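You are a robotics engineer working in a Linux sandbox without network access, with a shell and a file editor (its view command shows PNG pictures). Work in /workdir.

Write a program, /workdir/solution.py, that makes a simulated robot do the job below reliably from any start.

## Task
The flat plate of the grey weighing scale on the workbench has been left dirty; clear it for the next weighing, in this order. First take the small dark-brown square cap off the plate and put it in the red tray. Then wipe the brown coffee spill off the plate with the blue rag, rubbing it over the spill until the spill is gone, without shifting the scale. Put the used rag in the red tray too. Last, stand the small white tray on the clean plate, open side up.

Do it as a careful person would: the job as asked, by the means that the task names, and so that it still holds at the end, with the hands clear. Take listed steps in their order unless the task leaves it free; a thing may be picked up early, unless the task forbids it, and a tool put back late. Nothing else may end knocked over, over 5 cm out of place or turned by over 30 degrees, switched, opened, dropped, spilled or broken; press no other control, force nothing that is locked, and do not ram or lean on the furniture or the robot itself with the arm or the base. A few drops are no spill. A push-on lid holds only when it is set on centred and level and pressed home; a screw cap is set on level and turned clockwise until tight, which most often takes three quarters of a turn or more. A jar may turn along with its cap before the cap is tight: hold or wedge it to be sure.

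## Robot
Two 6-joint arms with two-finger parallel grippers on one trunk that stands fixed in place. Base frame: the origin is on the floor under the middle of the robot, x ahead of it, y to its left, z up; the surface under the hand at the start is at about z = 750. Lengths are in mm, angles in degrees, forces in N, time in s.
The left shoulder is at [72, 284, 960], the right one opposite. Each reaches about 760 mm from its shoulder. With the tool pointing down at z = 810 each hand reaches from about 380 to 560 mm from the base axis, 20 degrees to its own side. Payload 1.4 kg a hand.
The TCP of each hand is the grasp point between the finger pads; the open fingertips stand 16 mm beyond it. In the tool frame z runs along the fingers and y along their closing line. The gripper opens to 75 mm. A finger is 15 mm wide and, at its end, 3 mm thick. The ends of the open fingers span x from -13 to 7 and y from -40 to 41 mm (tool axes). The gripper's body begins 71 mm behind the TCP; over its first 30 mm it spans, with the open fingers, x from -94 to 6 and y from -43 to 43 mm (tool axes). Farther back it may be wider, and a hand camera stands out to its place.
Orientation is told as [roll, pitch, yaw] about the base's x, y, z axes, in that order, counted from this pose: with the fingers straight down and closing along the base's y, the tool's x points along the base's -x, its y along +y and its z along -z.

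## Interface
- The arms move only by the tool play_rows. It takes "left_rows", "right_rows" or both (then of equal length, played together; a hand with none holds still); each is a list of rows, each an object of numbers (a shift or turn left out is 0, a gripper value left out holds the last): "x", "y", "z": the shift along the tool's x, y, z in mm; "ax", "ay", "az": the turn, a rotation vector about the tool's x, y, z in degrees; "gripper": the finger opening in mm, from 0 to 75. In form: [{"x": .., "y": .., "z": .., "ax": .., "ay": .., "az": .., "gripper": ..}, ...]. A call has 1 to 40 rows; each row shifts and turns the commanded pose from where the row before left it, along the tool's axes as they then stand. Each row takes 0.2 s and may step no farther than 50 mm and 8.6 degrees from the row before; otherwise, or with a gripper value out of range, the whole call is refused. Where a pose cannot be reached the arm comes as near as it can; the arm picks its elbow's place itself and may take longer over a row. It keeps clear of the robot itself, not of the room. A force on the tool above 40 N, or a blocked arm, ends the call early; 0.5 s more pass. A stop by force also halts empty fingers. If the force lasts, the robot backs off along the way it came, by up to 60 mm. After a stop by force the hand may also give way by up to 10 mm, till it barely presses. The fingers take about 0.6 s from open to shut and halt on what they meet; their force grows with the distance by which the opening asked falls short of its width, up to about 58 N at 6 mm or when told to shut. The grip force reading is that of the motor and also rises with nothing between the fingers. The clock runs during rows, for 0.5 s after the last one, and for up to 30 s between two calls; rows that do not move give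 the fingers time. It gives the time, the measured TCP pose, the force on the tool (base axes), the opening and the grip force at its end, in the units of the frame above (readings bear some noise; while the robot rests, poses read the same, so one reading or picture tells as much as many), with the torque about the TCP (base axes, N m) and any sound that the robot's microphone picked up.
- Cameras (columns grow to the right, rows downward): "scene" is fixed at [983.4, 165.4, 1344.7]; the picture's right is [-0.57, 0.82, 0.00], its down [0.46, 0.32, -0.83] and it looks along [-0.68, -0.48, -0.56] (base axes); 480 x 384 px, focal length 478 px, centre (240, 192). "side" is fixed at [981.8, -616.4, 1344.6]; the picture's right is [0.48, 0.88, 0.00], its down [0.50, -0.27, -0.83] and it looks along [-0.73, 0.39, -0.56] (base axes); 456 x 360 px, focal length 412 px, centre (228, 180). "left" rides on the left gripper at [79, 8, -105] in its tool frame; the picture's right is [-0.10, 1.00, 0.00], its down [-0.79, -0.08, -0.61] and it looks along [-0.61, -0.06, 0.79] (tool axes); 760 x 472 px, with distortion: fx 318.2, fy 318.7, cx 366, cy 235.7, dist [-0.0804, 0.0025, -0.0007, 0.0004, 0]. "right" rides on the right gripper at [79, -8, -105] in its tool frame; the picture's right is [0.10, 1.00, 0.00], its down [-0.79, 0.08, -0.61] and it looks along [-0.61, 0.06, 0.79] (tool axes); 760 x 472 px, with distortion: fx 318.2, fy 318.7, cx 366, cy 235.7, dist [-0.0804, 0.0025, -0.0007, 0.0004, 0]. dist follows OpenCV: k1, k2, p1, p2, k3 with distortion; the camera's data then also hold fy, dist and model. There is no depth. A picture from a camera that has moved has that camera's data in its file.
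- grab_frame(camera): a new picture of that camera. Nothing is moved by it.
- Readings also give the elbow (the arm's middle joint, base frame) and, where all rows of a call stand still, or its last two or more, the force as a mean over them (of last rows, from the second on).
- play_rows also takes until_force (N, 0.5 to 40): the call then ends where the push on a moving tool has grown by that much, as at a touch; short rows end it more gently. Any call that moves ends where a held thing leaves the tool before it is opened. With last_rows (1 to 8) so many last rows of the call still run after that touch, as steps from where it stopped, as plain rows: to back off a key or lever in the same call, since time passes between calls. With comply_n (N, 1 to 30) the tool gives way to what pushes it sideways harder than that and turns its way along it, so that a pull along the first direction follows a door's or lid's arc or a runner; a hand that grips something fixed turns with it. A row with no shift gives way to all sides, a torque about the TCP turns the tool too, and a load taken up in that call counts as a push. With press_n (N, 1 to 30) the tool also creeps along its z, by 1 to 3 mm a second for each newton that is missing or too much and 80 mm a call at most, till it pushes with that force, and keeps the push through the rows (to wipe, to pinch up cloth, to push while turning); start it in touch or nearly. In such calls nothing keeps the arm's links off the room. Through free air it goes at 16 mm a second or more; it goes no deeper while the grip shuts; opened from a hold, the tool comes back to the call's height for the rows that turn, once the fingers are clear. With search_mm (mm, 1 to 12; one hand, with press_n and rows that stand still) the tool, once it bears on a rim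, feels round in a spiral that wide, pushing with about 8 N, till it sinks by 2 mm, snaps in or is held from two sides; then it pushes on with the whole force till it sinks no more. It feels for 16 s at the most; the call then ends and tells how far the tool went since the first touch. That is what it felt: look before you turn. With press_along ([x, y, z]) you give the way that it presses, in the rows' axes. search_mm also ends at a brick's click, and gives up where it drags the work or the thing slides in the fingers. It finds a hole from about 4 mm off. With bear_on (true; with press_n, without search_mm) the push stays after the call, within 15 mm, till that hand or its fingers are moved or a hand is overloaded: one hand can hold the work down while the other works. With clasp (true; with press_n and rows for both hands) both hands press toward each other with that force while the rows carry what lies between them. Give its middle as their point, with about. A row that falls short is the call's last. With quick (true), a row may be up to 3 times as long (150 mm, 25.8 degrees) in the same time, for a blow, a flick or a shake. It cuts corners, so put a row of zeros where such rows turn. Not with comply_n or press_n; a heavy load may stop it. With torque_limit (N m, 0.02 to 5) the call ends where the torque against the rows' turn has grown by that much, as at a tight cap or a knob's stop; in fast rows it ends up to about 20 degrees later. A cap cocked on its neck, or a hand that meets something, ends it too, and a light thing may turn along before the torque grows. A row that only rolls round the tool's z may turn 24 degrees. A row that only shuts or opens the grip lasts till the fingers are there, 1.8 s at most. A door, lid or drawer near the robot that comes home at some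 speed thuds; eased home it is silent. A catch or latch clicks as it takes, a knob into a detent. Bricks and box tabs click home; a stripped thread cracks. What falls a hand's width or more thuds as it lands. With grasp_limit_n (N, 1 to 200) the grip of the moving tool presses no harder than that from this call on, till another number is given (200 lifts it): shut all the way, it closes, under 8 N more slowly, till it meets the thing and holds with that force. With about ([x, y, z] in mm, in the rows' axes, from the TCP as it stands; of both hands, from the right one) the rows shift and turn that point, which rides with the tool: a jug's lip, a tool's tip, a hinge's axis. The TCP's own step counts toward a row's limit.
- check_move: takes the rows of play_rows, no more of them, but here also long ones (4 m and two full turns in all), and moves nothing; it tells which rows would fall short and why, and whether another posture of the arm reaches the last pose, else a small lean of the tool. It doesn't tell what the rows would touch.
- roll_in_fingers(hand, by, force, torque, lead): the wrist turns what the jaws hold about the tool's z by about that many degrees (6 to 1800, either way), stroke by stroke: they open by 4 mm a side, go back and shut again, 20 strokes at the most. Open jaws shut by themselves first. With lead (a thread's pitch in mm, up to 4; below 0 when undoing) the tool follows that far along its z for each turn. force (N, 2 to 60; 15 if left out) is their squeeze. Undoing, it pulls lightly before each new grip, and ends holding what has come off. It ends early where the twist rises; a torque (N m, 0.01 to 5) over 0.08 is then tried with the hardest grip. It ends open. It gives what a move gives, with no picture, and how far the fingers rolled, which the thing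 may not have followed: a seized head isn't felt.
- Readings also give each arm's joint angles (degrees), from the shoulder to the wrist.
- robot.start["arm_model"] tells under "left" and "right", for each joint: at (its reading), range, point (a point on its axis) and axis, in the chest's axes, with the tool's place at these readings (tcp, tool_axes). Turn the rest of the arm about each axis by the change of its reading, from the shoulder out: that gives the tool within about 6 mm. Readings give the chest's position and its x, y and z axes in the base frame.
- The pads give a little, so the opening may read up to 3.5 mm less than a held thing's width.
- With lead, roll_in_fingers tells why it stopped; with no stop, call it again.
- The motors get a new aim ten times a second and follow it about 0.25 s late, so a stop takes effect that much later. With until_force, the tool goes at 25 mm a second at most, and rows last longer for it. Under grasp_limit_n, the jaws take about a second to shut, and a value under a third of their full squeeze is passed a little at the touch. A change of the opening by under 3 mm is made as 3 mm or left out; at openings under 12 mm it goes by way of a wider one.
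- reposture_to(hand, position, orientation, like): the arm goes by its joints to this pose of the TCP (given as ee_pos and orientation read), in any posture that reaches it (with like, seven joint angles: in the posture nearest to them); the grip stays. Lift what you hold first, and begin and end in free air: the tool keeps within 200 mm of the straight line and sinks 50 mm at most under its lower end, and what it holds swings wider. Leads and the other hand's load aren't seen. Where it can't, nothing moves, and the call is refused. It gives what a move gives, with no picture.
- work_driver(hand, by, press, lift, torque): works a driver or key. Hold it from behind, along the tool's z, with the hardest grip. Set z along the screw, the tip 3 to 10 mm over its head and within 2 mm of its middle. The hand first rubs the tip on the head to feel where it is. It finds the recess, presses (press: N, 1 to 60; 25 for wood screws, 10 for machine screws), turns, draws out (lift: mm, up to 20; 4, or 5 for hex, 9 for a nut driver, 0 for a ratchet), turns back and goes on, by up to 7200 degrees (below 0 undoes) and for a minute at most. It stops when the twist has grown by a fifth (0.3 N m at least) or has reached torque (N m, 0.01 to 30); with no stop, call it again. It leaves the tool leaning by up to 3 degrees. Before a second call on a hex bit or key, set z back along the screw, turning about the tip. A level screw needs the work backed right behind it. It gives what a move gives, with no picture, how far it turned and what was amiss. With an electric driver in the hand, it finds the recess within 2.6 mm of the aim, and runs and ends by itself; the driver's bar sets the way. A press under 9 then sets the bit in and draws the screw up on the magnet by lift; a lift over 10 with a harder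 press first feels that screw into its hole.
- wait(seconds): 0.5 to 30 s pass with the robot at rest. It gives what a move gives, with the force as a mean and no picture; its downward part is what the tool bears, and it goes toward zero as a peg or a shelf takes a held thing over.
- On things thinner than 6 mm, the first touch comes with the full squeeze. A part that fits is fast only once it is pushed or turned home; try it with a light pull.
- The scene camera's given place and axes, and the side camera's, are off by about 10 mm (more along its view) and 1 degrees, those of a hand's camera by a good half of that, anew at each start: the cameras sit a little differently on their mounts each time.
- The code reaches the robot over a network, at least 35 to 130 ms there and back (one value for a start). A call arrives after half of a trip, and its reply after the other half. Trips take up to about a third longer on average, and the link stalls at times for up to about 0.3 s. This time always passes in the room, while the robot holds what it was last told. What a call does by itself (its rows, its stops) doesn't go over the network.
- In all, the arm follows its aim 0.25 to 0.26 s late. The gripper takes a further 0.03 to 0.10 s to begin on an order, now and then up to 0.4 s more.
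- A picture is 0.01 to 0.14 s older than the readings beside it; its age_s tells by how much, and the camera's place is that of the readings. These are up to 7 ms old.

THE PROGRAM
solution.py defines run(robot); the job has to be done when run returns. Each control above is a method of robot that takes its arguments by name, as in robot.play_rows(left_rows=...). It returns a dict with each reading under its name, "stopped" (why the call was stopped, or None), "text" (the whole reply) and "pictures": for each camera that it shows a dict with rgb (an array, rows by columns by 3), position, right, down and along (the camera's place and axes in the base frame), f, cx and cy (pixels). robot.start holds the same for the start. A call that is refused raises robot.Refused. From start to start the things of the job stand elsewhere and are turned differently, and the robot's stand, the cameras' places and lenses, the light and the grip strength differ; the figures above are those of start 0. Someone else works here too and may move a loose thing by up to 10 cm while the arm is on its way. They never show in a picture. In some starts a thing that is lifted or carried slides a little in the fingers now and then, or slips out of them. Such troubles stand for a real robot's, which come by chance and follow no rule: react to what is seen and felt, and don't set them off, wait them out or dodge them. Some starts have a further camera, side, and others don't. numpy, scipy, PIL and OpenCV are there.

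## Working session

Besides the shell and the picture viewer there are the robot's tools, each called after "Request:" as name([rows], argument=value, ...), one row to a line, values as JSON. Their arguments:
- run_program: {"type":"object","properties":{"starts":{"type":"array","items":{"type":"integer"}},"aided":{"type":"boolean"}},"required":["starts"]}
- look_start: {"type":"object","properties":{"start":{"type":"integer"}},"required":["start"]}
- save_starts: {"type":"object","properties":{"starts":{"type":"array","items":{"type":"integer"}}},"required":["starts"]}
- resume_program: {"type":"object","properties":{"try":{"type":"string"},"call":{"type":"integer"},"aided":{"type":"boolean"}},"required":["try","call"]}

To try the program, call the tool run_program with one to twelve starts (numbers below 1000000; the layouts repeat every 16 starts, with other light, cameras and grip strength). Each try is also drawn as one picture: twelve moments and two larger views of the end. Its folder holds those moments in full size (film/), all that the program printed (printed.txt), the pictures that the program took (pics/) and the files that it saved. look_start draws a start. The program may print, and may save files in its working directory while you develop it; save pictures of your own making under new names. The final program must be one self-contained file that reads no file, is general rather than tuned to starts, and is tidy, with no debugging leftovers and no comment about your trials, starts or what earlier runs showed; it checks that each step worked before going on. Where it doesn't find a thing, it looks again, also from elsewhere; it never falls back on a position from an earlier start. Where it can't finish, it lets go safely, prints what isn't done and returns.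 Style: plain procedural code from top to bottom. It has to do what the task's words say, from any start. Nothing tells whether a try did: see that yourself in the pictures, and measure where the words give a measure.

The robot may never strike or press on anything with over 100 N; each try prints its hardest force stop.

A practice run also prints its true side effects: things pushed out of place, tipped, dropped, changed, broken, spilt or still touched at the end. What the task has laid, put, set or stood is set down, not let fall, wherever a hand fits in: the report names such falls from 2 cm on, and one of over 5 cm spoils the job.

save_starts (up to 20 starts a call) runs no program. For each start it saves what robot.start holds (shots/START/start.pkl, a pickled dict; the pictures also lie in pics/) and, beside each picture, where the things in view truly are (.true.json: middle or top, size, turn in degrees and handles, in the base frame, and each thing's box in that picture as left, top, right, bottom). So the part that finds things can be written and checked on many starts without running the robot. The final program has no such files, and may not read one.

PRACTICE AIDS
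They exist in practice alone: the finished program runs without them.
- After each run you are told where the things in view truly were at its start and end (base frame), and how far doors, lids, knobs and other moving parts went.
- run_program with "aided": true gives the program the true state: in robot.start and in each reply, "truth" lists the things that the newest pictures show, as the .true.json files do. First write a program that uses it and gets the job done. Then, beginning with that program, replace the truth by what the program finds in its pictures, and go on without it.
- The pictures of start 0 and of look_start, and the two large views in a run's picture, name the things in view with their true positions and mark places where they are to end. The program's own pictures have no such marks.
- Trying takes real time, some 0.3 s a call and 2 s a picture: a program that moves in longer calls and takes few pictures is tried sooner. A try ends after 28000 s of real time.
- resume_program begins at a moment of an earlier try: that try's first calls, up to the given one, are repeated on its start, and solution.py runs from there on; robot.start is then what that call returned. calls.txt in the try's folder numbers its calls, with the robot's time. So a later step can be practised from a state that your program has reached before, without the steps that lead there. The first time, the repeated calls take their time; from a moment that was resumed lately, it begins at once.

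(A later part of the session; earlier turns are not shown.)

```bash
cd /workdir && cat src/c_job.py && cat src/z_dev.py && cat dev/build.py dev/ed.py dev/brief.sh
```

```text
# ---------------------------------------------------------------- finding

def first_guesses(robot):
    """Rough places of the things, from the pictures of the start; the best guess for each name."""
    views = [make_view(picture) for picture in robot.start["pictures"].values()]
    guesses, middle, span = {}, (300, 0), 650
    for name, least in (("red tray", 0.1), ("scale", 0.3), ("white tray", 0.5), ("rag", 0.2)):
        yaws = np.arange(0, SYMMETRY[name], 6)
        score, pose = max((search(view, name, middle, span, BENCH, yaws, 3 + span // 300) for view in views),
                          key=lambda result: result[0])
        note("guess", name, score, pose)  #DEV
        if score > least:
            guesses[name] = pose
            if name in ("red tray", "scale"):
                middle, span = pose, 340
    return guesses


def ring(middle, radius, first=0):
    return [np.r_[middle[:2], BENCH] + radius * heading(first + angle) for angle in (0, 60, -60, 120, -120, 180)]


def take_over(s, hand):
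    """Move the other hand aside and go on with this one."""
    other, side = ("left", 1) if hand == "right" else ("right", -1)
    start_estimate(s, other)
    position, axes = hand_pose(s)
    aside = np.array(s.robot.start[other + "_ee_pos"], float)
    aside[1] = side * max(side * aside[1], 180)
    s.middle = aside
    if np.linalg.norm(aside - position) > 20:
        follow(s, plan(s, [(0, [(aside, grip_axes(0, 0))])])[0])
    start_estimate(s, hand)
    s.brightest, s.seated = take_view(s).picture["rgb"], False


def survey(s):
    """Choose the arm, lock its camera on to the red tray, and find the scale."""
    spots = [s.guesses[name][:3] for name in ("red tray", "scale") if name in s.guesses]
    spots += ring(spots[0], 150) if spots else []
    spots += [np.array([x, y, BENCH]) for y in (-200, 200, -450, 450) for x in (300, 520)]
    for spot in spots:
        for _ in range(3):
            hand = "left" if s.guesses.get("scale", spot)[1] > 0 else "right"
            if hand != s.hand:
                take_over(s, hand)
            s.middle = s.guesses.get("scale", spot)[:3]
            if not view_from(s, disc(spot, 125), 930):
                break
            view = take_view(s)
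            s.brightest = np.maximum(s.brightest, view.picture["rgb"])
            s.seated = s.seated or seat_camera(s, view, s.brightest)
            share, spot = lock_on(s, spot)
            if "red tray" in s.places and s.seated:
                s.middle = find(s, "scale")[:3]
                return
            if share < 0.3:
                break
    raise Setback("the red tray is not to be found")


def find(s, name):
    """See a thing, going to its last known place and then round about if need be."""
    pose, last = locate(s, name), s.places.get(name, s.guesses.get(name))
    middle, radius = s.places.get("scale", s.places["red tray"]), np.hypot(*SIZE[name][:2]) / 2 + 25
    spots = [] if last is None else [last[:3]] + ring(last, 100)
    spots += [middle[:3]] * (name == "cap") + ring(middle, 220, bearing(middle[:2] - s.places["red tray"][:2]))
    for count, spot in enumerate(spots):
        if pose is None and view_from(s, disc(spot, radius)):
            if count > 0 and name in ("cap", "rag", "white tray"):
                s.places.pop(name, None)
            pose = locate(s, name)
    if pose is None:
        raise Setback(f"the {name} is not to be found")
    return pose


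def follow_thing(name, poses, before, after):
    """Hand poses moved along with a thing, and how far the thing's corners have gone."""
    spin = turn([0, 0, wrap(after[5] - before[5], SYMMETRY[name])])
    spin = turn([after[3], after[4], 0]) @ spin @ turn([before[3], before[4], 0]).T
    distance = np.linalg.norm(after[:3] - before[:3]) + np.radians(np.linalg.norm(turn_vector(spin))) * SIZE[name][0] / 2
    return [(after[:3] + spin @ (p - before[:3]), spin @ a) for p, a in poses], distance


def approach(s, name, options):
    """Go to the first pose of the best option at a thing, and aim the rest anew from there."""
    pose = find(s, name)
    for _ in range(4):
        way, poses = plan(s, options(s, pose))
        follow(s, way)
        seen = find(s, name)
        poses, distance = follow_thing(name, poses, pose, seen)
        note("  approach", name, distance)  #DEV
        if distance < 25 and np.linalg.norm(hand_pose(s)[0] - poses[0][0]) < 30:
            return poses
        pose = seen
    raise Setback(f"the {name} does not stay put")


def close_in(s, name, poses):
    """Go down from the first pose to the second, looking on the way whether the thing is still there."""
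    for share in (0.0, 0.55, 1.0):
        pose = s.places[name]
        settle(s, (poses[0][0] + share * (poses[1][0] - poses[0][0]), poses[1][1]), 3)
        seen = locate(s, name) if share else pose
        if seen is None:
            raise Setback(f"the {name} has gone")
        poses, distance = follow_thing(name, poses, pose, seen)
        note("  close in", name, distance)  #DEV
        if distance > 15:
            raise Setback(f"the {name} has moved")
    settle(s, poses[1])
    return poses


# ---------------------------------------------------------------- holding

def take_hold(s, name):
    """Note where a thing sits in the hand."""
    (position, axes), pose = hand_pose(s), s.places[name]
    s.held, s.in_hand = name, ((pose[:3] - position) @ axes, axes.T @ thing_axes(pose))
    rim = outline(*SIZE[name][:2], 12 if name == "white tray" else 0, 15)[0]
    s.load = None if name == "rag" else (to_base(pose, np.r_[rim, rim + SIZE[name][2] * UP]) - position) @ axes
    del s.places[name]


def held_pose(s):
    """The pose of the thing in the hand."""
    position, axes = hand_pose(s)
    axes, position = axes @ s.in_hand[1], position + axes @ s.in_hand[0]
    yaw = bearing(axes[:, 0])
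    return np.r_[position, turn_vector(axes @ turn([0, 0, -yaw]))[:2], yaw]


def hand_for(s, point, yaw):
    """The hand pose that has the thing in the hand level at a point."""
    axes = turn([0, 0, yaw]) @ s.in_hand[1].T
    return point - axes @ s.in_hand[0], axes


def let_go(s, gap):
    """Open the fingers and draw them back."""
    name, pose = s.held, held_pose(s)
    pose[2:5] = ground(s, pose[None, :3])[0], 0, 0
    s.held, s.load, s.guesses[name] = None, None, pose
    if name in SLOT:
        s.places[name] = pose
        set_thing(s, name, pose, stands_level(s, pose))
    grip(s, gap)
    start = hand_pose(s)
    for distance in (25, 65):
        settle(s, backed(start, distance), 6)
    grip(s, 75)


def still_held(s):
    gap = s.reading[s.hand + "_finger_gap"]
    return 18 < gap < 40 if s.held == "cap" else 0.3 < gap < 15


def recover(s):
    """After a setback: set down what is still held, and lift the hand clear."""
    for _ in range(3):
        try:
            if s.held:
                if still_held(s):
                    touch_down(s, 2)
                let_go(s, min(s.reading[s.hand + "_finger_gap"] + 20, 75))
            if hand_pose(s)[0][2] < BENCH + 80:
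                settle(s, backed(hand_pose(s), 55), 8)
            grip(s, 75)
            return
        except Setback as setback:
            print("While drawing back:", setback)


# ---------------------------------------------------------------- the cap

def cap_grasps(s, cap):
    options = []
    for yaw in cap[5] + np.arange(0, 360, 90):
        for lean in (0, 12, 22, -12, -24):
            pose = tips_at(cap[:3] + 15 * UP, grip_axes(yaw, lean), 7)
            lifted = shifted(pose, (BENCH + 52 - cap[2]) * UP)
            cost = abs(lean) / 15 + abs(polar(s, pose)[3]) / 90 + max(0, 2 - clearance(s, pose, 56))
            options.append((cost, [backed(pose, 65), pose, lifted]))
    return options


def cap_places(s, tray):
    """By a long wall of the red tray, which leaves the middle free for the rag."""
    options = []
    for x, y in ((0, 22), (0, -22), (25, 22), (25, -22), (-25, 22), (-25, -22), (0, 0), (35, 0), (-35, 0)):
        for yaw in tray[5] + np.arange(0, 360, 45):
            pose = hand_for(s, to_base(tray, [x, y, 11]), yaw)
            cost = (abs(x) / 40 + (y == 0) + abs(wrap(yaw - tray[5], 90)) / 45 + abs(polar(s, pose)[3]) / 120
                    + max(0, 2 - clearance(s, pose, 56)))
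            options.append((cost, [shifted(pose, 41 * UP), pose, backed(pose, 60)]))
    return options


def clear_cap(s):
    """Put the cap in the red tray."""
    for name in ("red tray", "cap"):
        find(s, name)
    if not inside("red tray", s.places["red tray"], s.places["cap"][:3], 10):
        poses = approach(s, "cap", cap_grasps)
        grip(s, 56)
        poses = close_in(s, "cap", poses)
        take_hold(s, "cap")
        grip(s, 0, 20)
        settle(s, poses[2], 4)
        if not still_held(s):
            raise Setback("the cap is not in the fingers")
        poses = approach(s, "red tray", cap_places)
        for pose in poses[:2]:
            settle(s, pose, 3)
        touch_down(s, 2)
        let_go(s, s.reading[s.hand + "_finger_gap"] + 16)
    if not inside("red tray", s.places["red tray"], find(s, "cap")[:3], 10):
        raise Setback("the cap is not in the red tray")
    s.cap_in_tray = to_thing(s.places["red tray"], s.places["cap"][:3])


# ---------------------------------------------------------------- the spill and the rag

def inspect_plate(s, points):
    """The stain that is left round some points of the plate; seen from up to three places."""
    stains, unseen = [], points
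    for _ in range(3):
        look(s)
        view_from(s, to_base(s.places["scale"], unseen[::1 + len(unseen) // 80]), 900)
        if "scale" not in look(s, "scale", "white tray"):
            find(s, "scale")
        stain, hidden = see_spill(s)
        stains.append(stain)
        unseen = unseen[np.isin(unseen @ [1, 1000, 0], hidden @ [1, 1000, 0])]
        note("  plate: stain", len(stain), "unseen", len(unseen), "of", len(points))  #DEV
        if len(unseen) < 0.1 * len(points):
            break
    return np.concatenate(stains)


def rag_grasps(s, rag):
    options = []
    for yaw in rag[5] + np.arange(0, 360, 90):
        for ahead in (0, 12, 24, -12, -24, 40, -40):
            for lean in (0, 10, -10):
                pose = tips_at(rag[:3] + ahead * heading(yaw) + 16 * UP, grip_axes(yaw, lean), 0)
                cost = (abs(ahead) / 15 + abs(lean) / 8 + abs(polar(s, pose)[3]) / 60
                        + max(0, 12 - clearance(s, pose, 60)))
                options.append((cost, [backed(pose, 60), pose, (np.r_[pose[0][:2], RAG_HEIGHT], pose[1])]))
    return options


def pick_rag(s):
    poses = approach(s, "rag", rag_grasps)
    grip(s, 60)
    poses = close_in(s, "rag", poses)
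    touch_down(s, 5)
    take_hold(s, "rag")
    move(s, rest=6, gap=0, grasp_limit_n=200, **pressing(s, 5))
    settle(s, poses[2], 8)
    if not still_held(s):
        raise Setback("the rag is not in the fingers")


def wipe(s, stain):
    """Rub the rag over the stain, in strokes one way and then across."""
    low, high = stain.min(axis=0), stain.max(axis=0)
    middle, half = (low + high) / 2, np.maximum((high - low)[:2] / 2 + 6, 20)
    strokes = []
    for axis in (0, 1):
        for k, offset in enumerate(np.linspace(-1, 1, 2 + int(half[1 - axis] / 7))):
            for end in (-1, 1) if k % 2 else (1, -1):
                strokes.append(middle + np.r_[half * ((end, offset) if axis == 0 else (offset, end)), 0])

    def options(s, scale):
        corners = to_base(scale, middle + [(0, 0, 0)] + np.array([(x, y, 0) for x in (-1, 1) for y in (-1, 1)]) * [*half, 0])
        centre, result = to_base(scale, middle), []
        for twist in range(-90, 91, 30):
            for lean in (0, 12, 22, -12):
                axes = grip_axes(bearing(centre - shoulder(s)) + twist, lean)
                pose, *rest = (tips_at(point + 12 * UP, axes, 0) for point in (centre, *corners))
                over = backed(pose, (RAG_HEIGHT - pose[0][2]) / -axes[2, 2])
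                cost = abs(twist) / 90 + abs(lean) / 10 + 9 * (min(clearance(s, p, 0) for p in rest) < 0)
                result.append((cost, [over, pose, *rest]))
        return result

    over, pose = approach(s, "scale", options)[:2]
    settle(s, pose, 4)
    touch_down(s, 4)
    position, axes = hand_pose(s)
    path = [tips_at(point, axes, 0)[0] for point in to_base(s.places["scale"], strokes)]
    move(s, [(np.r_[point[:2], position[2]], axes) for point in path], step=14, **pressing(s, 4))
    settle(s, shifted(hand_pose(s), 30 * UP), 10)
    settle(s, over, 10)


def rag_places(s, tray):
    """The rag hangs as a strip along the hand's x axis; that goes along the tray, beside the cap."""
    options, aside = [], -10 * np.sign(s.cap_in_tray[1])
    for yaw in tray[5] + np.arange(0, 360, 90):
        for lean in (0, 12, 22, -12):
            point = to_base(tray, [0, aside, 22]) + s.in_hand[0][0] * heading(yaw)
            pose = tips_at(point, grip_axes(yaw, lean), 0)
            over = backed(pose, (RAG_HEIGHT - pose[0][2]) / -pose[1][2, 2])
            cost = abs(wrap(yaw - tray[5], 180)) / 15 + abs(lean) / 10 + 9 * (clearance(s, pose, 30) < 0)
            options.append((cost, [over, pose]))
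    return options


def stow_rag(s):
    over, pose = approach(s, "red tray", rag_places)
    settle(s, over, 4)
    for share in (0.5, 1):
        settle(s, (over[0] + share * (pose[0] - over[0]), pose[1]), 3)
    let_go(s, 20)


def rag_stowed(s):
    """Whether the rag lies within the red tray."""
    view_from(s, disc(s.places["red tray"], 100))
    tray = find(s, "red tray")
    blue = blue_patch(s, tray, 200, BENCH + SIZE["red tray"][2])
    outside = np.sum(~inside("red tray", tray, blue, -3))
    note("  rag in tray", len(blue), outside)  #DEV
    return len(blue) > 600 and outside < 0.05 * len(blue)


def clean_plate(s):
    """Wipe the spill off, then put the rag in the red tray."""
    pan = patch(140, 140, 71, PAN)[0]
    stain = inspect_plate(s, pan + SIZE["scale"][2] * UP)
    if len(stain) == 0 and s.spill is None:
        raise Setback("the spill is not to be found")
    s.spill = stain if s.spill is None else s.spill
    pick_rag(s)
    for _ in range(6):
        wipe(s, s.spill)
        if len(inspect_plate(s, s.spill)) == 0:
            break
    wipe(s, s.spill)
    stow_rag(s)
    if not rag_stowed(s):
        raise Setback("the rag is not in the red tray")
    if len(inspect_plate(s, s.spill)):
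        raise Setback("the plate is still stained")


# ---------------------------------------------------------------- the white tray

def tray_grasps(s, tray):
    """The tray is wider than the gripper opens, so it is taken by a wall."""
    walls = [((x, side * 38.5, 0), 0) for x in (-36, -18, 0, 18, 36) for side in (-1, 1)]
    walls += [((side * 61, y, 0), 90) for y in (-14, 0, 14) for side in (-1, 1)]
    options = []
    for point, along in walls:
        for yaw in (along, along + 180):
            for lean in (0, 12, 22, -12, -22, -32):
                corner = 10 * np.sin(np.radians(abs(lean)))
                pose = tips_at(to_base(tray, point + (6.5 + corner) * UP), thing_axes(tray) @ grip_axes(yaw, lean), 0)
                cost = (np.linalg.norm(point) / 15 + abs(lean) / 15 + abs(polar(s, pose)[3]) / 120
                        + max(0, 2 - clearance(s, pose, 30)))
                options.append((cost, [backed(pose, 65), pose, shifted(pose, (PLATE + 22 - tray[2]) * UP)]))
    return options


def tray_places(s, scale):
    """On the middle of the pan and square with it, unless the robot's beam is in the way."""
    options = []
    for away in (0, 7, 14):
        for yaw in scale[5] + np.arange(0, 360, 15):
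            pose = hand_for(s, to_base(scale, PAN + (SIZE["scale"][2] + 7) * UP) + [away, 0, 0], yaw)
            over = shifted(pose, 15 * UP)
            cost = (away / 7 + abs(wrap(yaw - scale[5], 90)) / 30 + abs(polar(s, pose)[3]) / 120
                    + 20 * (not load_clear(s, shifted(over, [-5, 0, 0]))) + 20 * (clearance(s, pose, 30) < 0))
            options.append((cost, [over, pose, backed(pose, 60)]))
    return options


def check_tray_in_hand(s):
    """See how the white tray sits in the fingers now."""
    look(s)
    view, pose = s.view, held_pose(s)
    spread = np.array([8, 8, 8, 6, 6, 8])
    guess = pose.copy()
    for reach in (12, 9, 6, 4):
        edges = match_edges(view, "white tray", guess, reach)
        guess = least_squares(lambda p: np.r_[np.arcsinh(edge_misfit(edges, view.eye, p)), (p - pose) / spread], guess).x
    fitting = np.sum(np.abs(edge_misfit(edges, view.eye, guess)) < 1)
    note("  in hand", fitting, edges.seen.sum(), pose, guess)  #DEV
    dev_thing(s, "white tray", guess)  #DEV
    if fitting < max(0.55 * edges.seen.sum(), 12):
        raise Setback("the white tray is not in the fingers as it should be")
    s.places["white tray"] = guess
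    take_hold(s, "white tray")


def tray_placed(s):
    tray, scale = s.places["white tray"], s.places["scale"]
    return np.linalg.norm(to_thing(scale, tray[:3]) - PAN - SIZE["scale"][2] * UP) < 22


def place_tray(s):
    """Stand the white tray on the plate."""
    find(s, "white tray")
    if not tray_placed(s):
        poses = approach(s, "white tray", tray_grasps)
        grip(s, 30)
        poses = close_in(s, "white tray", poses)
        take_hold(s, "white tray")
        grip(s, 0, 40)
        settle(s, poses[2], 4)
        check_tray_in_hand(s)
        follow(s, plan(s, tray_places(s, s.places["scale"]))[0])
        check_tray_in_hand(s)
        way, poses = plan(s, tray_places(s, s.places["scale"]))
        follow(s, way)
        settle(s, poses[1], 3)
        touch_down(s, 2)
        let_go(s, 26)
    view_from(s, disc(s.places["scale"], 120))
    if look(s, "scale", "white tray") < {"scale", "white tray"} or not tray_placed(s):
        raise Setback("the white tray is not on the plate")


# ---------------------------------------------------------------- the job

def run(robot):
    s = SimpleNamespace(robot=robot, reading=robot.start, hand=None, held=None, spill=None)
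    dev_start(s)  #DEV
    s.guesses = first_guesses(robot)
    steps = [(survey, "find the scale"), (clear_cap, "put the cap in the red tray"),
             (clean_plate, "wipe the plate and put the rag in the red tray"),
             (place_tray, "stand the white tray on the plate")]
    for index, (step, task) in enumerate(steps):
        for _ in range(TRIES):
            try:
                note("=====", task)  #DEV
                step(s)
                break
            except Setback as setback:
                print(f"Setback while trying to {task}: {setback}")
                note("!!!!!", setback)  #DEV
                recover(s)
        else:
            print("Not done:", "; ".join(task for _, task in steps[index:]))
            return
    print("Done: cap and rag are in the red tray, and the white tray stands on the clean plate.")


# DEV helpers
import time as _time
np.set_printoptions(precision=1, suppress=True, linewidth=220)
_LOG = open("log.txt", "w")
_N = {'scale': 'kitchen scale', 'red tray': 'reject tray', 'white tray': 'weighing tray', 'cap': 'square bottle cap', 'rag': 'cleaning rag'}
_D = SimpleNamespace(truth={}, calls=0, pics=0)
TRIES = 3


def note(*a):
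    print(*a, file=_LOG, flush=True)


def dev_start(s):
    real = s.robot

    def wrapped(name):
        def call(**kw):
            _D.calls += 1
            if _D.calls > 420:
                raise RuntimeError("dev call limit")
            r = getattr(real, name)(**kw)
            if name == "grab_frame":
                _D.truth.update({t['name']: t for t in r.get('truth', [])})
            return r
        return call
    _D.truth.update({t['name']: t for t in real.start.get('truth', [])})
    s.robot = SimpleNamespace(start=real.start, **{n: wrapped(n) for n in ("play_rows", "grab_frame", "check_move", "wait")})


def dev_move(s, poses, options):
    r, h = s.reading, s.hand
    p, R = hand_pose(s)
    note(f"  [{_D.calls}] {r['time_s']:.1f} move", p, polar(s, (p, R))[3:], 'off', poses[-1][0] - p if poses else '', 'F', r[h + '_contact_force'], 'gap', r[h + '_finger_gap'], r[h + '_grip_force'],
         'press' if 'press_n' in options else '', r['stopped'] or '', [l for l in r['text'].split('\n') if not l.startswith(('left', 'right_', 'right j', 'chest', 'time_s', 'stopped'))] or '')


def dev_thing(s, name, pose):
    t = _D.truth.get(_N[name])
    o = ''
    if t and pose is not None and 'scale' in s.places and _N['scale'] in _D.truth:
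        sc = _D.truth[_N['scale']]
        true = np.r_[t['centre'][:2], t.get('foot_top_z', [750])[0]]
        rel = to_thing(s.places['scale'], pose[:3]) - to_thing(np.r_[sc['centre'][:2], 750, 0, 0, sc['yaw']], true)
        o = f"err {pose[:3] - true} yaw {wrap(pose[5] - t.get('yaw', 0), SYMMETRY[name]):.1f} rel {rel} tilt {t.get('tilt')} {t.get('corners', '')}"
    note("      ", name, pose, o)


def dev_look(s, found):
    note(f"  [{_D.calls}] look", list(found), 'dq', s.state[:7], 'tcp err', hand_pose(s)[0] - read_pose(s)[0], 'mount', s.state[7:13])
    for name in found:
        dev_thing(s, name, s.places[name])
    im = s.view.picture['rgb'][..., ::-1].copy()
    for name, pose in s.places.items():
        pts = marks_of(name, pose)
        for u in project(s.view, pts[np.isfinite(sample(s.view, pts[None])[0, :, 0])]):
            cv2.circle(im, tuple(np.rint(u).astype(int).tolist()), 1, (0, 255, 0) if name in found else (0, 255, 255), -1)
    cv2.imwrite(f"v{_D.calls:03d}.jpg", im)


def dev_spill(s, brown, seen):
    im = np.dstack([np.clip(128 + brown / .05 * 127, 0, 255)] * 3).astype(np.uint8)
    im[~seen] = (120, 0, 0)
    note("   brown max %.3f" % brown.max())
    cv2.imwrite(f"s{_D.calls:03d}.png", im)


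def dev_keep(s, wanted):
    import pickle
    d = {k: v for k, v in vars(s).items() if k not in ('robot', 'view', 'brightest')}
    d['reading'] = {k: v for k, v in s.reading.items() if k not in ('pictures', 'truth')}
    pickle.dump((d, wanted, {k: v for k, v in s.view.picture.items() if k != 'rgb'}, _D.truth), open(f"k{_D.calls:03d}.pkl", "wb"))
    cv2.imwrite(f"k{_D.calls:03d}.png", s.view.picture['rgb'][..., ::-1])
import sys,re
src=''.join(open(f'/workdir/src/{n}.py').read() for n in ('a_see','b_move','c_job'))
if 'final' in sys.argv: src=''.join(l for l in src.splitlines(True) if '#DEV' not in l)
else: src+=open('/workdir/src/z_dev.py').read()
compile(src,'solution.py','exec');open('/workdir/solution.py','w').write(src);print(len(src.splitlines()),'lines')
A,B,C,Z=['/workdir/src/%s.py'%n for n in('a_see','b_move','c_job','z_dev')]
def sub(f,a,b,n=1):
    t=open(f).read(); assert t.count(a)>=1,(f,a); assert n==0 or t.count(a)==n,(f,a,t.count(a)); open(f,'w').write(t.replace(a,b))
def between(f,a,b,new):
    t=open(f).read(); i=t.index(a); j=t.index(b,i+1) if b else len(t); open(f,'w').write(t[:i]+new+t[j:])
#!/bin/bash
# short form of a run's log
grep -v "search\|option\|check \|wide\|   fit \|   cap \|^lock\|\] look\|^       scale\|^       red tray\|^       white" /workdir/runs/$1/log.txt | sed 's/ tilt .*//; s/\[ */[/g; s/  */ /g' | cut -c1-${2:-150}
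```

```bash
cd /workdir; ls runs; ls runs/012_start1 | head -80; cat dev/replay.py; cat dev/sheet.py; dev/brief.sh 012_start1 | tail -50
```

```text
003_start1
004_start0
005_start0
005_start11
005_start22
005_start7
006_start22
007_start22
008_start22
009_start22
010_start0
010_start1
010_start15
010_start2
011_start1
011_start2
012_start1
calls.txt
film
film.png
k009.pkl
k009.png
k013.pkl
k013.png
k014.pkl
k014.png
k015.pkl
k015.png
k016.pkl
k016.png
k021.pkl
k021.png
k025.pkl
k025.png
k027.pkl
k027.png
k030.pkl
k030.png
k036.pkl
k036.png
k046.pkl
k046.png
k047.pkl
k047.png
k051.pkl
k051.png
k052.pkl
k052.png
k056.pkl
k056.png
k057.pkl
k057.png
k062.pkl
k062.png
k066.pkl
k066.png
k073.pkl
k073.png
k076.pkl
k076.png
k083.pkl
k083.png
k125.pkl
k125.png
k130.pkl
k130.png
k131.pkl
k131.png
k136.pkl
k136.png
k137.pkl
k137.png
k141.pkl
k141.png
k148.pkl
k148.png
k150.pkl
k150.png
k156.pkl
k156.png
k195.pkl
k195.png
k198.pkl
k198.png
k199.pkl
k199.png
k202.pkl
k202.png
k203.pkl
k203.png
k206.pkl
k206.png
k210.pkl
k210.png
k212.pkl
k212.png
k218.pkl
"""Sequential replay of the looks of a run with the present code."""
import sys,glob,pickle,os,re,io,importlib.util,numpy as np,cv2
from types import SimpleNamespace
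def load(path='/workdir/solution.py'):
    os.makedirs('/workdir/dev/out',exist_ok=True); os.chdir('/workdir/dev/out')
    spec=importlib.util.spec_from_file_location('sol',path); m=importlib.util.module_from_spec(spec); spec.loader.exec_module(m)
    m.dev_keep=lambda *a:None
    return m
def frames(run):
    for f in sorted(glob.glob(f'/workdir/runs/{run}/k*.pkl'),key=lambda f:int(re.search(r'k(\d+)',os.path.basename(f)).group(1))):
        d,wanted,pic,truth=pickle.load(open(f,'rb'))
        pic['rgb']=cv2.imread(f[:-3]+'png')[...,::-1].copy()
        yield int(os.path.basename(f)[1:-4]),d,wanted,pic,truth
def make(m,n,d,pic,truth):
    s=SimpleNamespace(**pickle.loads(pickle.dumps(d)))
    s.robot=SimpleNamespace(grab_frame=lambda camera:{'pictures':{camera:pic}})
    m._D.truth=truth;m._D.calls=n
    return s
def rel(m,s,truth,name):
    t=truth[m._N[name]];sc=truth[m._N['scale']]
    return m.to_thing(s.places['scale'],s.places[name][:3])[:2]-m.to_thing(np.r_[sc['centre'][:2],750,0,0,sc['yaw']],np.r_[t['centre'][:2],750])[:2]
def replay(m,run,verbose=True):
    s=None;out=[]
    for n,d,wanted,pic,truth in frames(run):
        t=make(m,n,d,pic,truth)
        if s is not None and s.hand==t.hand:
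            t.state,t.covariance,t.angles=s.state,s.covariance,s.angles
            rec=t.places;t.places={k:v for k,v in s.places.items() if k in rec}
            for k in rec:
                if k not in m.SLOT: t.places[k]=rec[k]
                elif k not in t.places and s.held==k:
                    t.places[k]=rec[k];m.set_thing(t,k,rec[k],m.stands_level(t,rec[k]))
        s=t;p0,a0=m.hand_pose(s);log=[]
        m.note=lambda *a:log.append(a)
        found=m.look(s,*wanted)
        p,a=m.hand_pose(s)
        fits=' | '.join(' '.join(f"{k[:1]}{v[0]:.2f}/{v[1]:.2f}" for k,v in l[1].items()) for l in log if l[0].strip()=='fit')
        r={k[:1]:rel(m,s,truth,k) for k in found if k!='scale' and 'scale' in s.places and m._N[k] in truth}
        out.append((n,found,p-p0,m.turn_vector(a@a0.T),r))
        if verbose: print(n,'jump',p-p0,m.turn_vector(a@a0.T),'dq',s.state[:7],fits,r)
    return out
if __name__=='__main__':
    m=load()
    for run in sys.argv[1:]: print('==',run);replay(m,run)
import cv2,numpy as np,sys,glob
def sheet(ims,cols,out,scale=1.0,labels=None):
    ims=[cv2.resize(i,None,fx=scale,fy=scale,interpolation=cv2.INTER_AREA if scale<1 else cv2.INTER_CUBIC) for i in ims]
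    h=max(i.shape[0] for i in ims);w=max(i.shape[1] for i in ims)
    rows=(len(ims)+cols-1)//cols
    M=np.zeros((rows*h,cols*w,3),np.uint8)
    for k,i in enumerate(ims):
        i=np.ascontiguousarray(i)
        cv2.putText(i,str(labels[k] if labels else k),(4,16),0,0.5,(0,255,255),1)
        M[k//cols*h:k//cols*h+i.shape[0],k%cols*w:k%cols*w+i.shape[1]]=i
    cv2.imwrite(out,M)
if __name__=='__main__':
    cols=int(sys.argv[1]);sc=float(sys.argv[2]);fs=sys.argv[3:]
    sheet([cv2.imread(f) for f in fs],cols,'dev/t.png',sc,[f.split('/')[-1][:-4] for f in fs])
 close in rag 0.0
 [151] 139.9 move [361.3 274.5 768.8] [43.6 0. 0.1 0. ] off F [-0.5, -0.6, 3.6] gap 59.7 0.1 press 
 [152] 141.7 move [361.3 274.5 768.1] [43.7 0. 0.1 0. ] off F [-2.3, -0.3, 7.8] gap 59.7 0.0 press 
 [153] 148.2 move [362.1 273. 768. ] [43.7 -0.2 0.5 -0. ] off F [0.3, 0.4, 9.3] gap 3.3 12.1 press 
 [154] 150.6 move [357. 274.9 880.2] [43.4 1. 0.8 0. ] off [4. -0.1 14.8] F [0.5, -1.0, -3.4] gap 3.3 10.4 
 [155] 151.6 move [361.5 275.4 895.3] [43.4 0.1 -0.2 -0. ] off [-0.4 -0.7 -0.3] F [-1.6, -0.8, -2.6] gap 3.3 10.1 
!!!!! no way to reach the place
 [189] 155.7 move [364. 274.9 891.5] [43.4 -0.5 -1. 0. ] off F [1.1, 0.6, 0.7] gap 3.3 10.3 press 
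 [190] 156.7 move [363.7 274.8 889.9] [43.4 -0.6 -1. 0. ] off F [1.9, -0.5, 0.5] gap 23.1 0.0 
 [191] 157.6 move [360.6 274.7 909.5] [43.5 -0. -0.4 0. ] off [2.6 0. 5.4] F [-0.3, -0.5, -2.0] gap 23.1 0.0 
 [192] 159.0 move [363.1 275. 954. ] [43.4 -0.4 -0.7 0. ] off [-0.7 -0.4 0.9] F [-1.1, -1.1, -1.9] gap 23.1 0.1 
 [193] 160.1 move [362.9 275.7 955.9] [43.4 -0.5 -0.9 0. ] off F [-1.8, -0.2, -1.2] gap 74.4 0.1 
 [194] 160.9 move [363. 275.7 955.9] [43.4 -0.7 -0.9 0. ] off F [-0.4, -0.9, -2.4] gap 74.4 0.1 
===== wipe the plate and put the rag in the red tray
 [197] 164.0 move [321.5 320.7 902.7] [81.5 0. -0.4 -0. ] off [-2.4 -2.5 -2.7] F [3.9, 0.2, 2.1] gap 74.4 0.0 
 brown max 0.100
 plate: stain 2532 unseen 635 of 5041
 [201] 167.7 move [276.3 277.5 901.2] [55.8 -0.4 -0.3 0. ] off [-1.1 -0.2 -1.2] F [2.5, 0.5, 0.9] gap 74.4 0.1 
 brown max 0.100
 plate: stain 2582 unseen 375 of 5041
 rag 2270 -0.56 0.87 [377.2 278.9 750. 0. 0. 81. ]
 rag [349.2 264.9 750. 0. 0. 53.8] err [0.2 -5.1 0. ] yaw -36.2 rel [-1.1 -8.7 -0.4]
 [205] 171.3 move [343.2 261.5 842.3] [60.8 -0. 0.1 -0. ] off [4.2 1. -0.3] F [-6.5, 0.5, -0.3] gap 74.4 0.1 
 rag 2426 -0.34 0.43 [281.5 185.7 750. 0. 0. 12. ]
 rag [349.2 264.9 750. 0. 0. 53.8] err [0.2 -5.1 0. ] yaw -36.2 rel [-1.1 -8.8 -0.4]
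 approach rag 0.0
 [207] 172.8 move [344.6 261.6 842.1] [60.5 -0.2 0.1 -0. ] off F [-2.5, 1.0, 0.4] gap 59.4 0.0 
 close in rag 0.0
 [208] 174.0 move [350.5 262.6 809.5] [60.8 -0.6 -0.3 0. ] off [-3.1 -0.1 -0.5] F [-2.4, 0.0, 1.9] gap 59.4 0.1 
 [209] 174.7 move [348.7 261.5 808.5] [61.4 -0.1 -0. 0. ] off [-1.3 0.9 0.5] F [2.5, -0.2, 0.5] gap 59.4 0.0 
 rag 2161 -0.29 0.34 [273.1 183.6 750. 0. 0. 3. ]
 rag [349.2 264.9 750. 0. 0. 53.8] err [0.2 -5.1 0. ] yaw -36.2 rel [-1.1 -8.8 -0.4]
 close in rag 0.0
 [211] 176.2 move [347.1 261.7 783.2] [61.8 0.1 0. 0. ] off [0.3 0.8 -1.2] F [0.2, 0.1, 2.2] gap 59.4 0.0 
 rag 2021 -0.09 0.32 [404.5 322.2 750. 0. 0. 3. ]
 rag [349.2 264.9 750. 0. 0. 53.8] err [0.2 -5.1 0. ] yaw -36.2 rel [-1.2 -8.8 -0.4]
 close in rag 0.0
 [213] 178.6 move [346.2 262.4 766.7] [61.7 0. 0.1 0. ] off F [0.4, 1.0, 3.3] gap 59.4 0.1 press 
 [214] 180.3 move [347.7 260.9 765.9] [62. -0.5 0.3 -0. ] off F [-2.0, -0.2, 7.2] gap 59.4 0.1 press 
 [215] 183.7 move [354.4 257.1 765.6] [62.6 -2.2 0.7 -0. ] off F [-1.3, -0.1, 9.3] gap 3.3 55.9 press 
 [216] 186.0 move [337.5 267.1 879.8] [60.7 2.8 0.2 0. ] off [9.9 -4.6 15.2] F [0.4, 0.2, -3.0] gap 3.3 55.8 
 [217] 187.0 move [346.7 263.5 894.5] [60.9 0.5 -0.3 -0. ] off [0.7 -1. 0.5] F [1.6, 0.6, -1.6] gap 3.3 56.0 
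!!!!! no way to reach the place
 [251] 191.0 move [349.4 263.2 891. ] [60.9 -0.2 -0.8 0. ] off F [0.3, 0.2, 1.6] gap 3.3 56.3 press 
 [252] 192.0 move [349.3 263.3 891. ] [60.9 -0.2 -0.7 0. ] off F [0.8, -0.2, 0.6] gap 23.4 0.1 
 [253] 192.9 move [346.9 264.2 909.7] [61. 0.5 -0.3 -0. ] off [2.1 -1.1 6.3] F [4.1, -0.7, -0.8] gap 23.4 0.1 
 [254] 193.7 move [348.8 263.3 915. ] [61. 0. -0.5 -0. ] off [0.2 -0.2 1. ] F [-0.4, 1.0, -2.2] gap 23.4 0.2 
 [255] 194.8 move [349.5 262.9 955.7] [60.9 -0.3 -0.7 0. ] off [-0.9 -0.2 0.3] F [-0.8, 1.6, -2.2] gap 23.4 0.0 
 [256] 195.8 move [350.1 262.8 956.9] [60.8 -0.4 -0.7 0. ] off F [-0.5, 0.7, -0.8] gap 75.0 0.1 
 [257] 196.6 move [350.1 262.8 957. ] [60.8 -0.4 -0.8 0. ] off F [-0.3, 0.2, -2.8] gap 75.0 0.0 
```

```bash
cd /workdir && cat start0/pics/000_scene.true.json 2>/dev/null | head -60; ls shots/1 shots/1/pics; cat shots/1/pics/*scene.true.json | head -120
```

```text
shots/1:
pics
start.pkl

shots/1/pics:
000_left.json
000_left.png
000_left.true.json
000_right.json
000_right.png
000_right.true.json
000_scene.json
000_scene.png
000_scene.true.json
000_side.json
000_side.png
000_side.true.json
{"time_s": 0.0, "things": [{"name": "square bottle cap", "centre": [205.0, 300.0, 781.0], "size": [31.0, 27.0, 26.0], "yaw": 61.0, "tilt": 0, "foot_top_z": [768.0, 794.0], "box": [222, 223, 242, 246]}, {"name": "reject tray", "centre": [247.0, 124.0, 767.0], "size": [150.0, 110.0, 35.0], "yaw": -48.0, "tilt": 0, "foot_top_z": [750.0, 785.0], "box": [205, 153, 266, 211]}, {"name": "cleaning rag", "centre": [375.0, 245.0, 751.0], "corners": [[485.0, 245.0, 753.0], [371.0, 354.0, 751.0], [261.0, 242.0, 751.0], [374.0, 134.0, 751.0]], "top_z": 753.0, "own_corners": [[261.0, 242.0, 751.0], [374.0, 134.0, 751.0], [485.0, 245.0, 753.0], [371.0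, 354.0, 751.0]], "lies_open": 1.0, "box": [123, 179, 216, 247]}, {"name": "weighing tray", "centre": [55.0, 501.0, 760.0], "size": [125.0, 80.0, 20.0], "yaw": -7.0, "tilt": 0, "foot_top_z": [750.0, 770.0], "box": [240, 315, 324, 370]}, {"name": "kitchen scale pan", "top": [204.0, 345.0, 768.0], "size": [146.0, 140.0], "yaw": -45.0}, {"name": "kitchen scale", "centre": [191.0, 332.0, 759.0], "size": [170.0, 220.0, 18.0], "yaw": -45.0, "tilt": 0, "foot_top_z": [750.0, 768.0], "box": [169, 211, 252, 306]}, {"name": "kitchen scale tare button", "centre": [169.0, 233.0, 769.0], "handles": [[169.0, 233.0, 771.0]], "moves": "slides", "axis": [0.0, 0.0, -1.0], "now": -0.0, "shut_open": [0.0, 2.0]}, {"name": "middle press air lever", "centre": [145.0, 614.0, 794.0], "handles": [[134.0, 603.0, 794.0]], "moves": "turns", "axis": [0.0, 0.0, 1.0], "pivot": [162.0, 631.0, 750.0], "now": 0.0, "shut_open": [90.0, 0.0], "box": [207, 375, 229, 384]}, {"name": "wand stem", "centre": [483.0, 574.0, 763.0], "size": [18.0, 18.0, 54.0], "yaw": 20.0, "tilt": 90, "foot_top_z": [751.0, 774.0], "box": [23, 307, 39, 338]}, {"name": "wand stem", "centre": [458.0, 616.0, 763.0], "size": [18.0, 18.0, 54.0], "yaw": -68.0, "tilt": 90, "foot_top_z": [751.0, 774.0], "box": [11, 341, 47, 354]}, {"name": "parts tray", "centre": [488.0, 615.0, 762.0], "size": [200.0, 150.0, 25.0], "yaw": -48.0, "tilt": 0, "foot_top_z": [750.0, 775.0], "box": [0, 280, 71, 384]}, {"name": "wand stem", "centre": [452.0, 645.0, 763.0], "size": [18.0, 18.0, 54.0], "yaw": -61.0, "tilt": 90, "foot_top_z": [751.0, 774.0], "box": [2, 358, 40, 373]}, {"name": "wand stem", "centre": [514.0, 631.0, 763.0], "size": [18.0, 18.0, 54.0], "yaw": 39.0, "tilt": 90, "foot_top_z": [751.0, 774.0]}, {"name": "right press trigger", "centre": [583.0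, 192.0, 785.0], "moves": "slides", "axis": [0.0, 0.0, -1.0], "now": -0.0, "shut_open": [0.0, 3.0]}, {"name": "hex key", "centre": [375.0, 714.0, 752.0], "size": [95.0, 36.0, 5.0], "yaw": 35.0, "tilt": 0, "foot_top_z": [750.0, 755.0], "handles": [[376.0, 696.0, 752.0]]}, {"name": "tip tray", "centre": [661.0, 541.0, 757.0], "size": [140.0, 90.0, 14.0], "yaw": 45.0, "tilt": 0, "foot_top_z": [750.0, 764.0], "box": [0, 257, 6, 291]}]}
```

View /workdir/runs/012_start1/film.png

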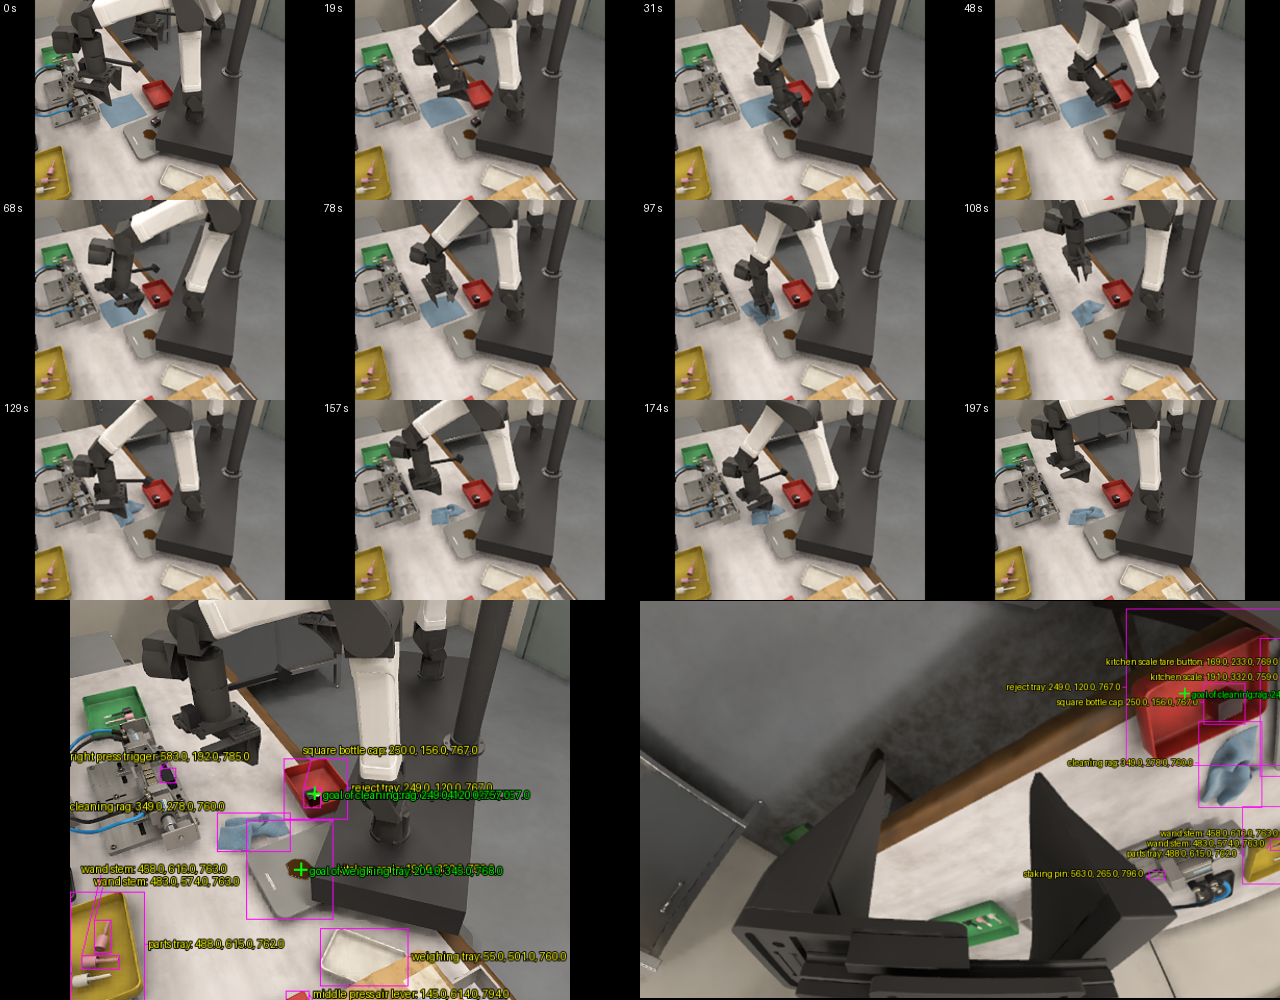

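```bash
cd /workdir && for r in 009_start22 010_start0 010_start15 011_start2; do echo $r; ls runs/$r/s*.png | tr '\n' ' '; echo; done; F=""; for r in 009_start22 010_start0 011_start2; do for f in $(ls runs/$r/s[0-9]*.png | head -4); do F="$F ${f/\/s/\/k}"; done; done; echo $F; python3 dev/sheet.py 4 0.5 $(for r in 009_start22 010_start0 011_start2; do for f in $(ls runs/$r/s[0-9]*.png | head -4); do b=$(basename $f); echo runs/$r/k${b:1}; done; done)
```

```text
009_start22
runs/009_start22/s059.png runs/009_start22/s099.png runs/009_start22/s125.png 
010_start0
runs/010_start0/s066.png runs/010_start0/s112.png runs/010_start0/s152.png 
010_start15
runs/010_start15/s054.png runs/010_start15/s099.png runs/010_start15/s140.png 
011_start2
runs/011_start2/s056.png runs/011_start2/s099.png runs/011_start2/s116.png runs/011_start2/s134.png runs/011_start2/s152.png runs/011_start2/s191.png 
runs/009_start22/k059.png runs/009_start22/k099.png runs/009_start22/k125.png runs/010_start0/k066.png runs/010_start0/k112.png runs/010_start0/k152.png runs/011_start2/k056.png runs/011_start2/k099.png runs/011_start2/k116.png runs/011_start2/k134.png[ WARN:0@0.006] global loadsave.cpp:275 findDecoder imread_('runs/009_start22/k059.png'): can't open/read file: check file path/integrity
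[ WARN:0@0.006] global loadsave.cpp:275 findDecoder imread_('runs/009_start22/k099.png'): can't open/read file: check file path/integrity
[ WARN:0@0.006] global loadsave.cpp:275 findDecoder imread_('runs/009_start22/k125.png'): can't open/read file: check file path/integrity
Traceback (most recent call last):
  File "/workdir/dev/sheet.py", line 14, in <module>
    sheet([cv2.imread(f) for f in fs],cols,'dev/t.png',sc,[f.split('/')[-1][:-4] for f in fs])
    ~~~~~^^^^^^^^^^^^^^^^^^^^^^^^^^^^^^^^^^^^^^^^^^^^^^^^^^^^^^^^^^^^^^^^^^^^^^^^^^^^^^^^^^^^^
  File "/workdir/dev/sheet.py", line 3, in sheet
    ims=[cv2.resize(i,None,fx=scale,fy=scale,interpolation=cv2.INTER_AREA if scale<1 else cv2.INTER_CUBIC) for i in ims]
         ~~~~~~~~~~^^^^^^^^^^^^^^^^^^^^^^^^^^^^^^^^^^^^^^^^^^^^^^^^^^^^^^^^^^^^^^^^^^^^^^^^^^^^^^^^^^^^^^^
cv2.error: OpenCV(4.12.0) /io/opencv/modules/imgproc/src/resize.cpp:4208: error: (-215:Assertion failed) !ssize.empty() in function 'resize'
```

View /workdir/dev/t.png

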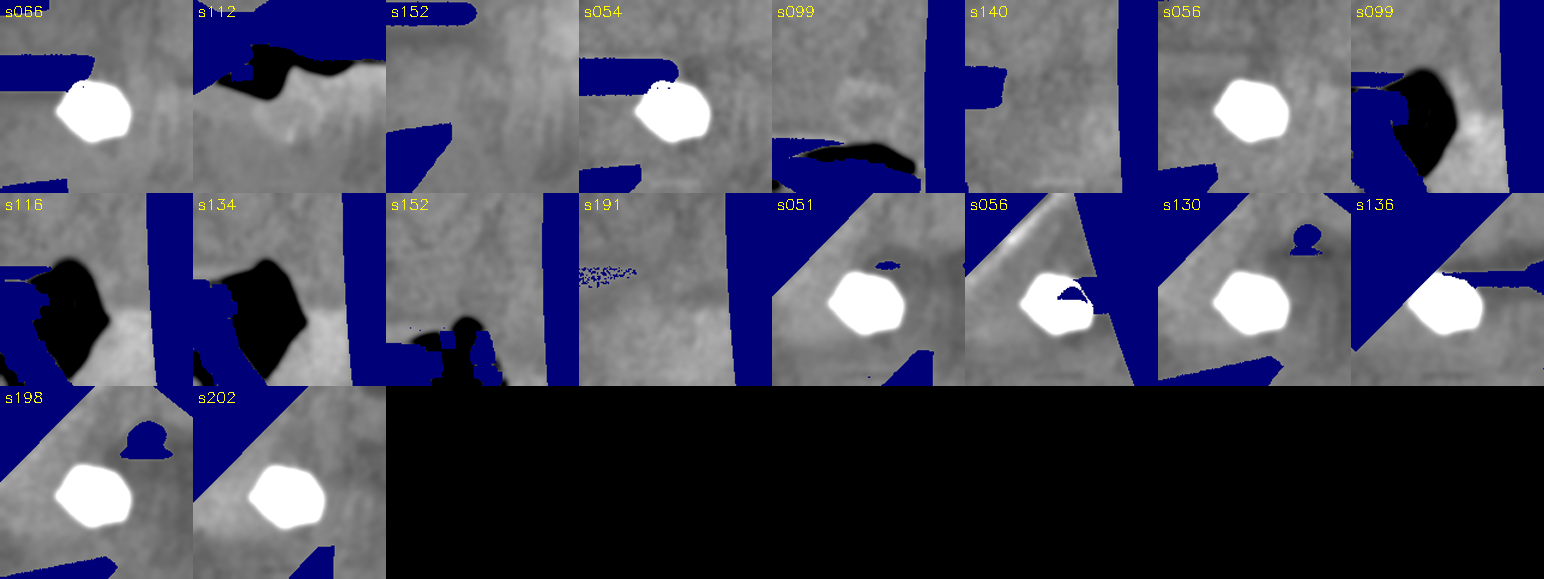

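```bash
cd /workdir && python3 dev/sheet.py 3 0.66 runs/010_start0/k066.png runs/010_start0/k112.png runs/010_start0/k152.png runs/010_start15/k099.png runs/011_start2/k099.png runs/011_start2/k152.png
```

```text
(no output)
```

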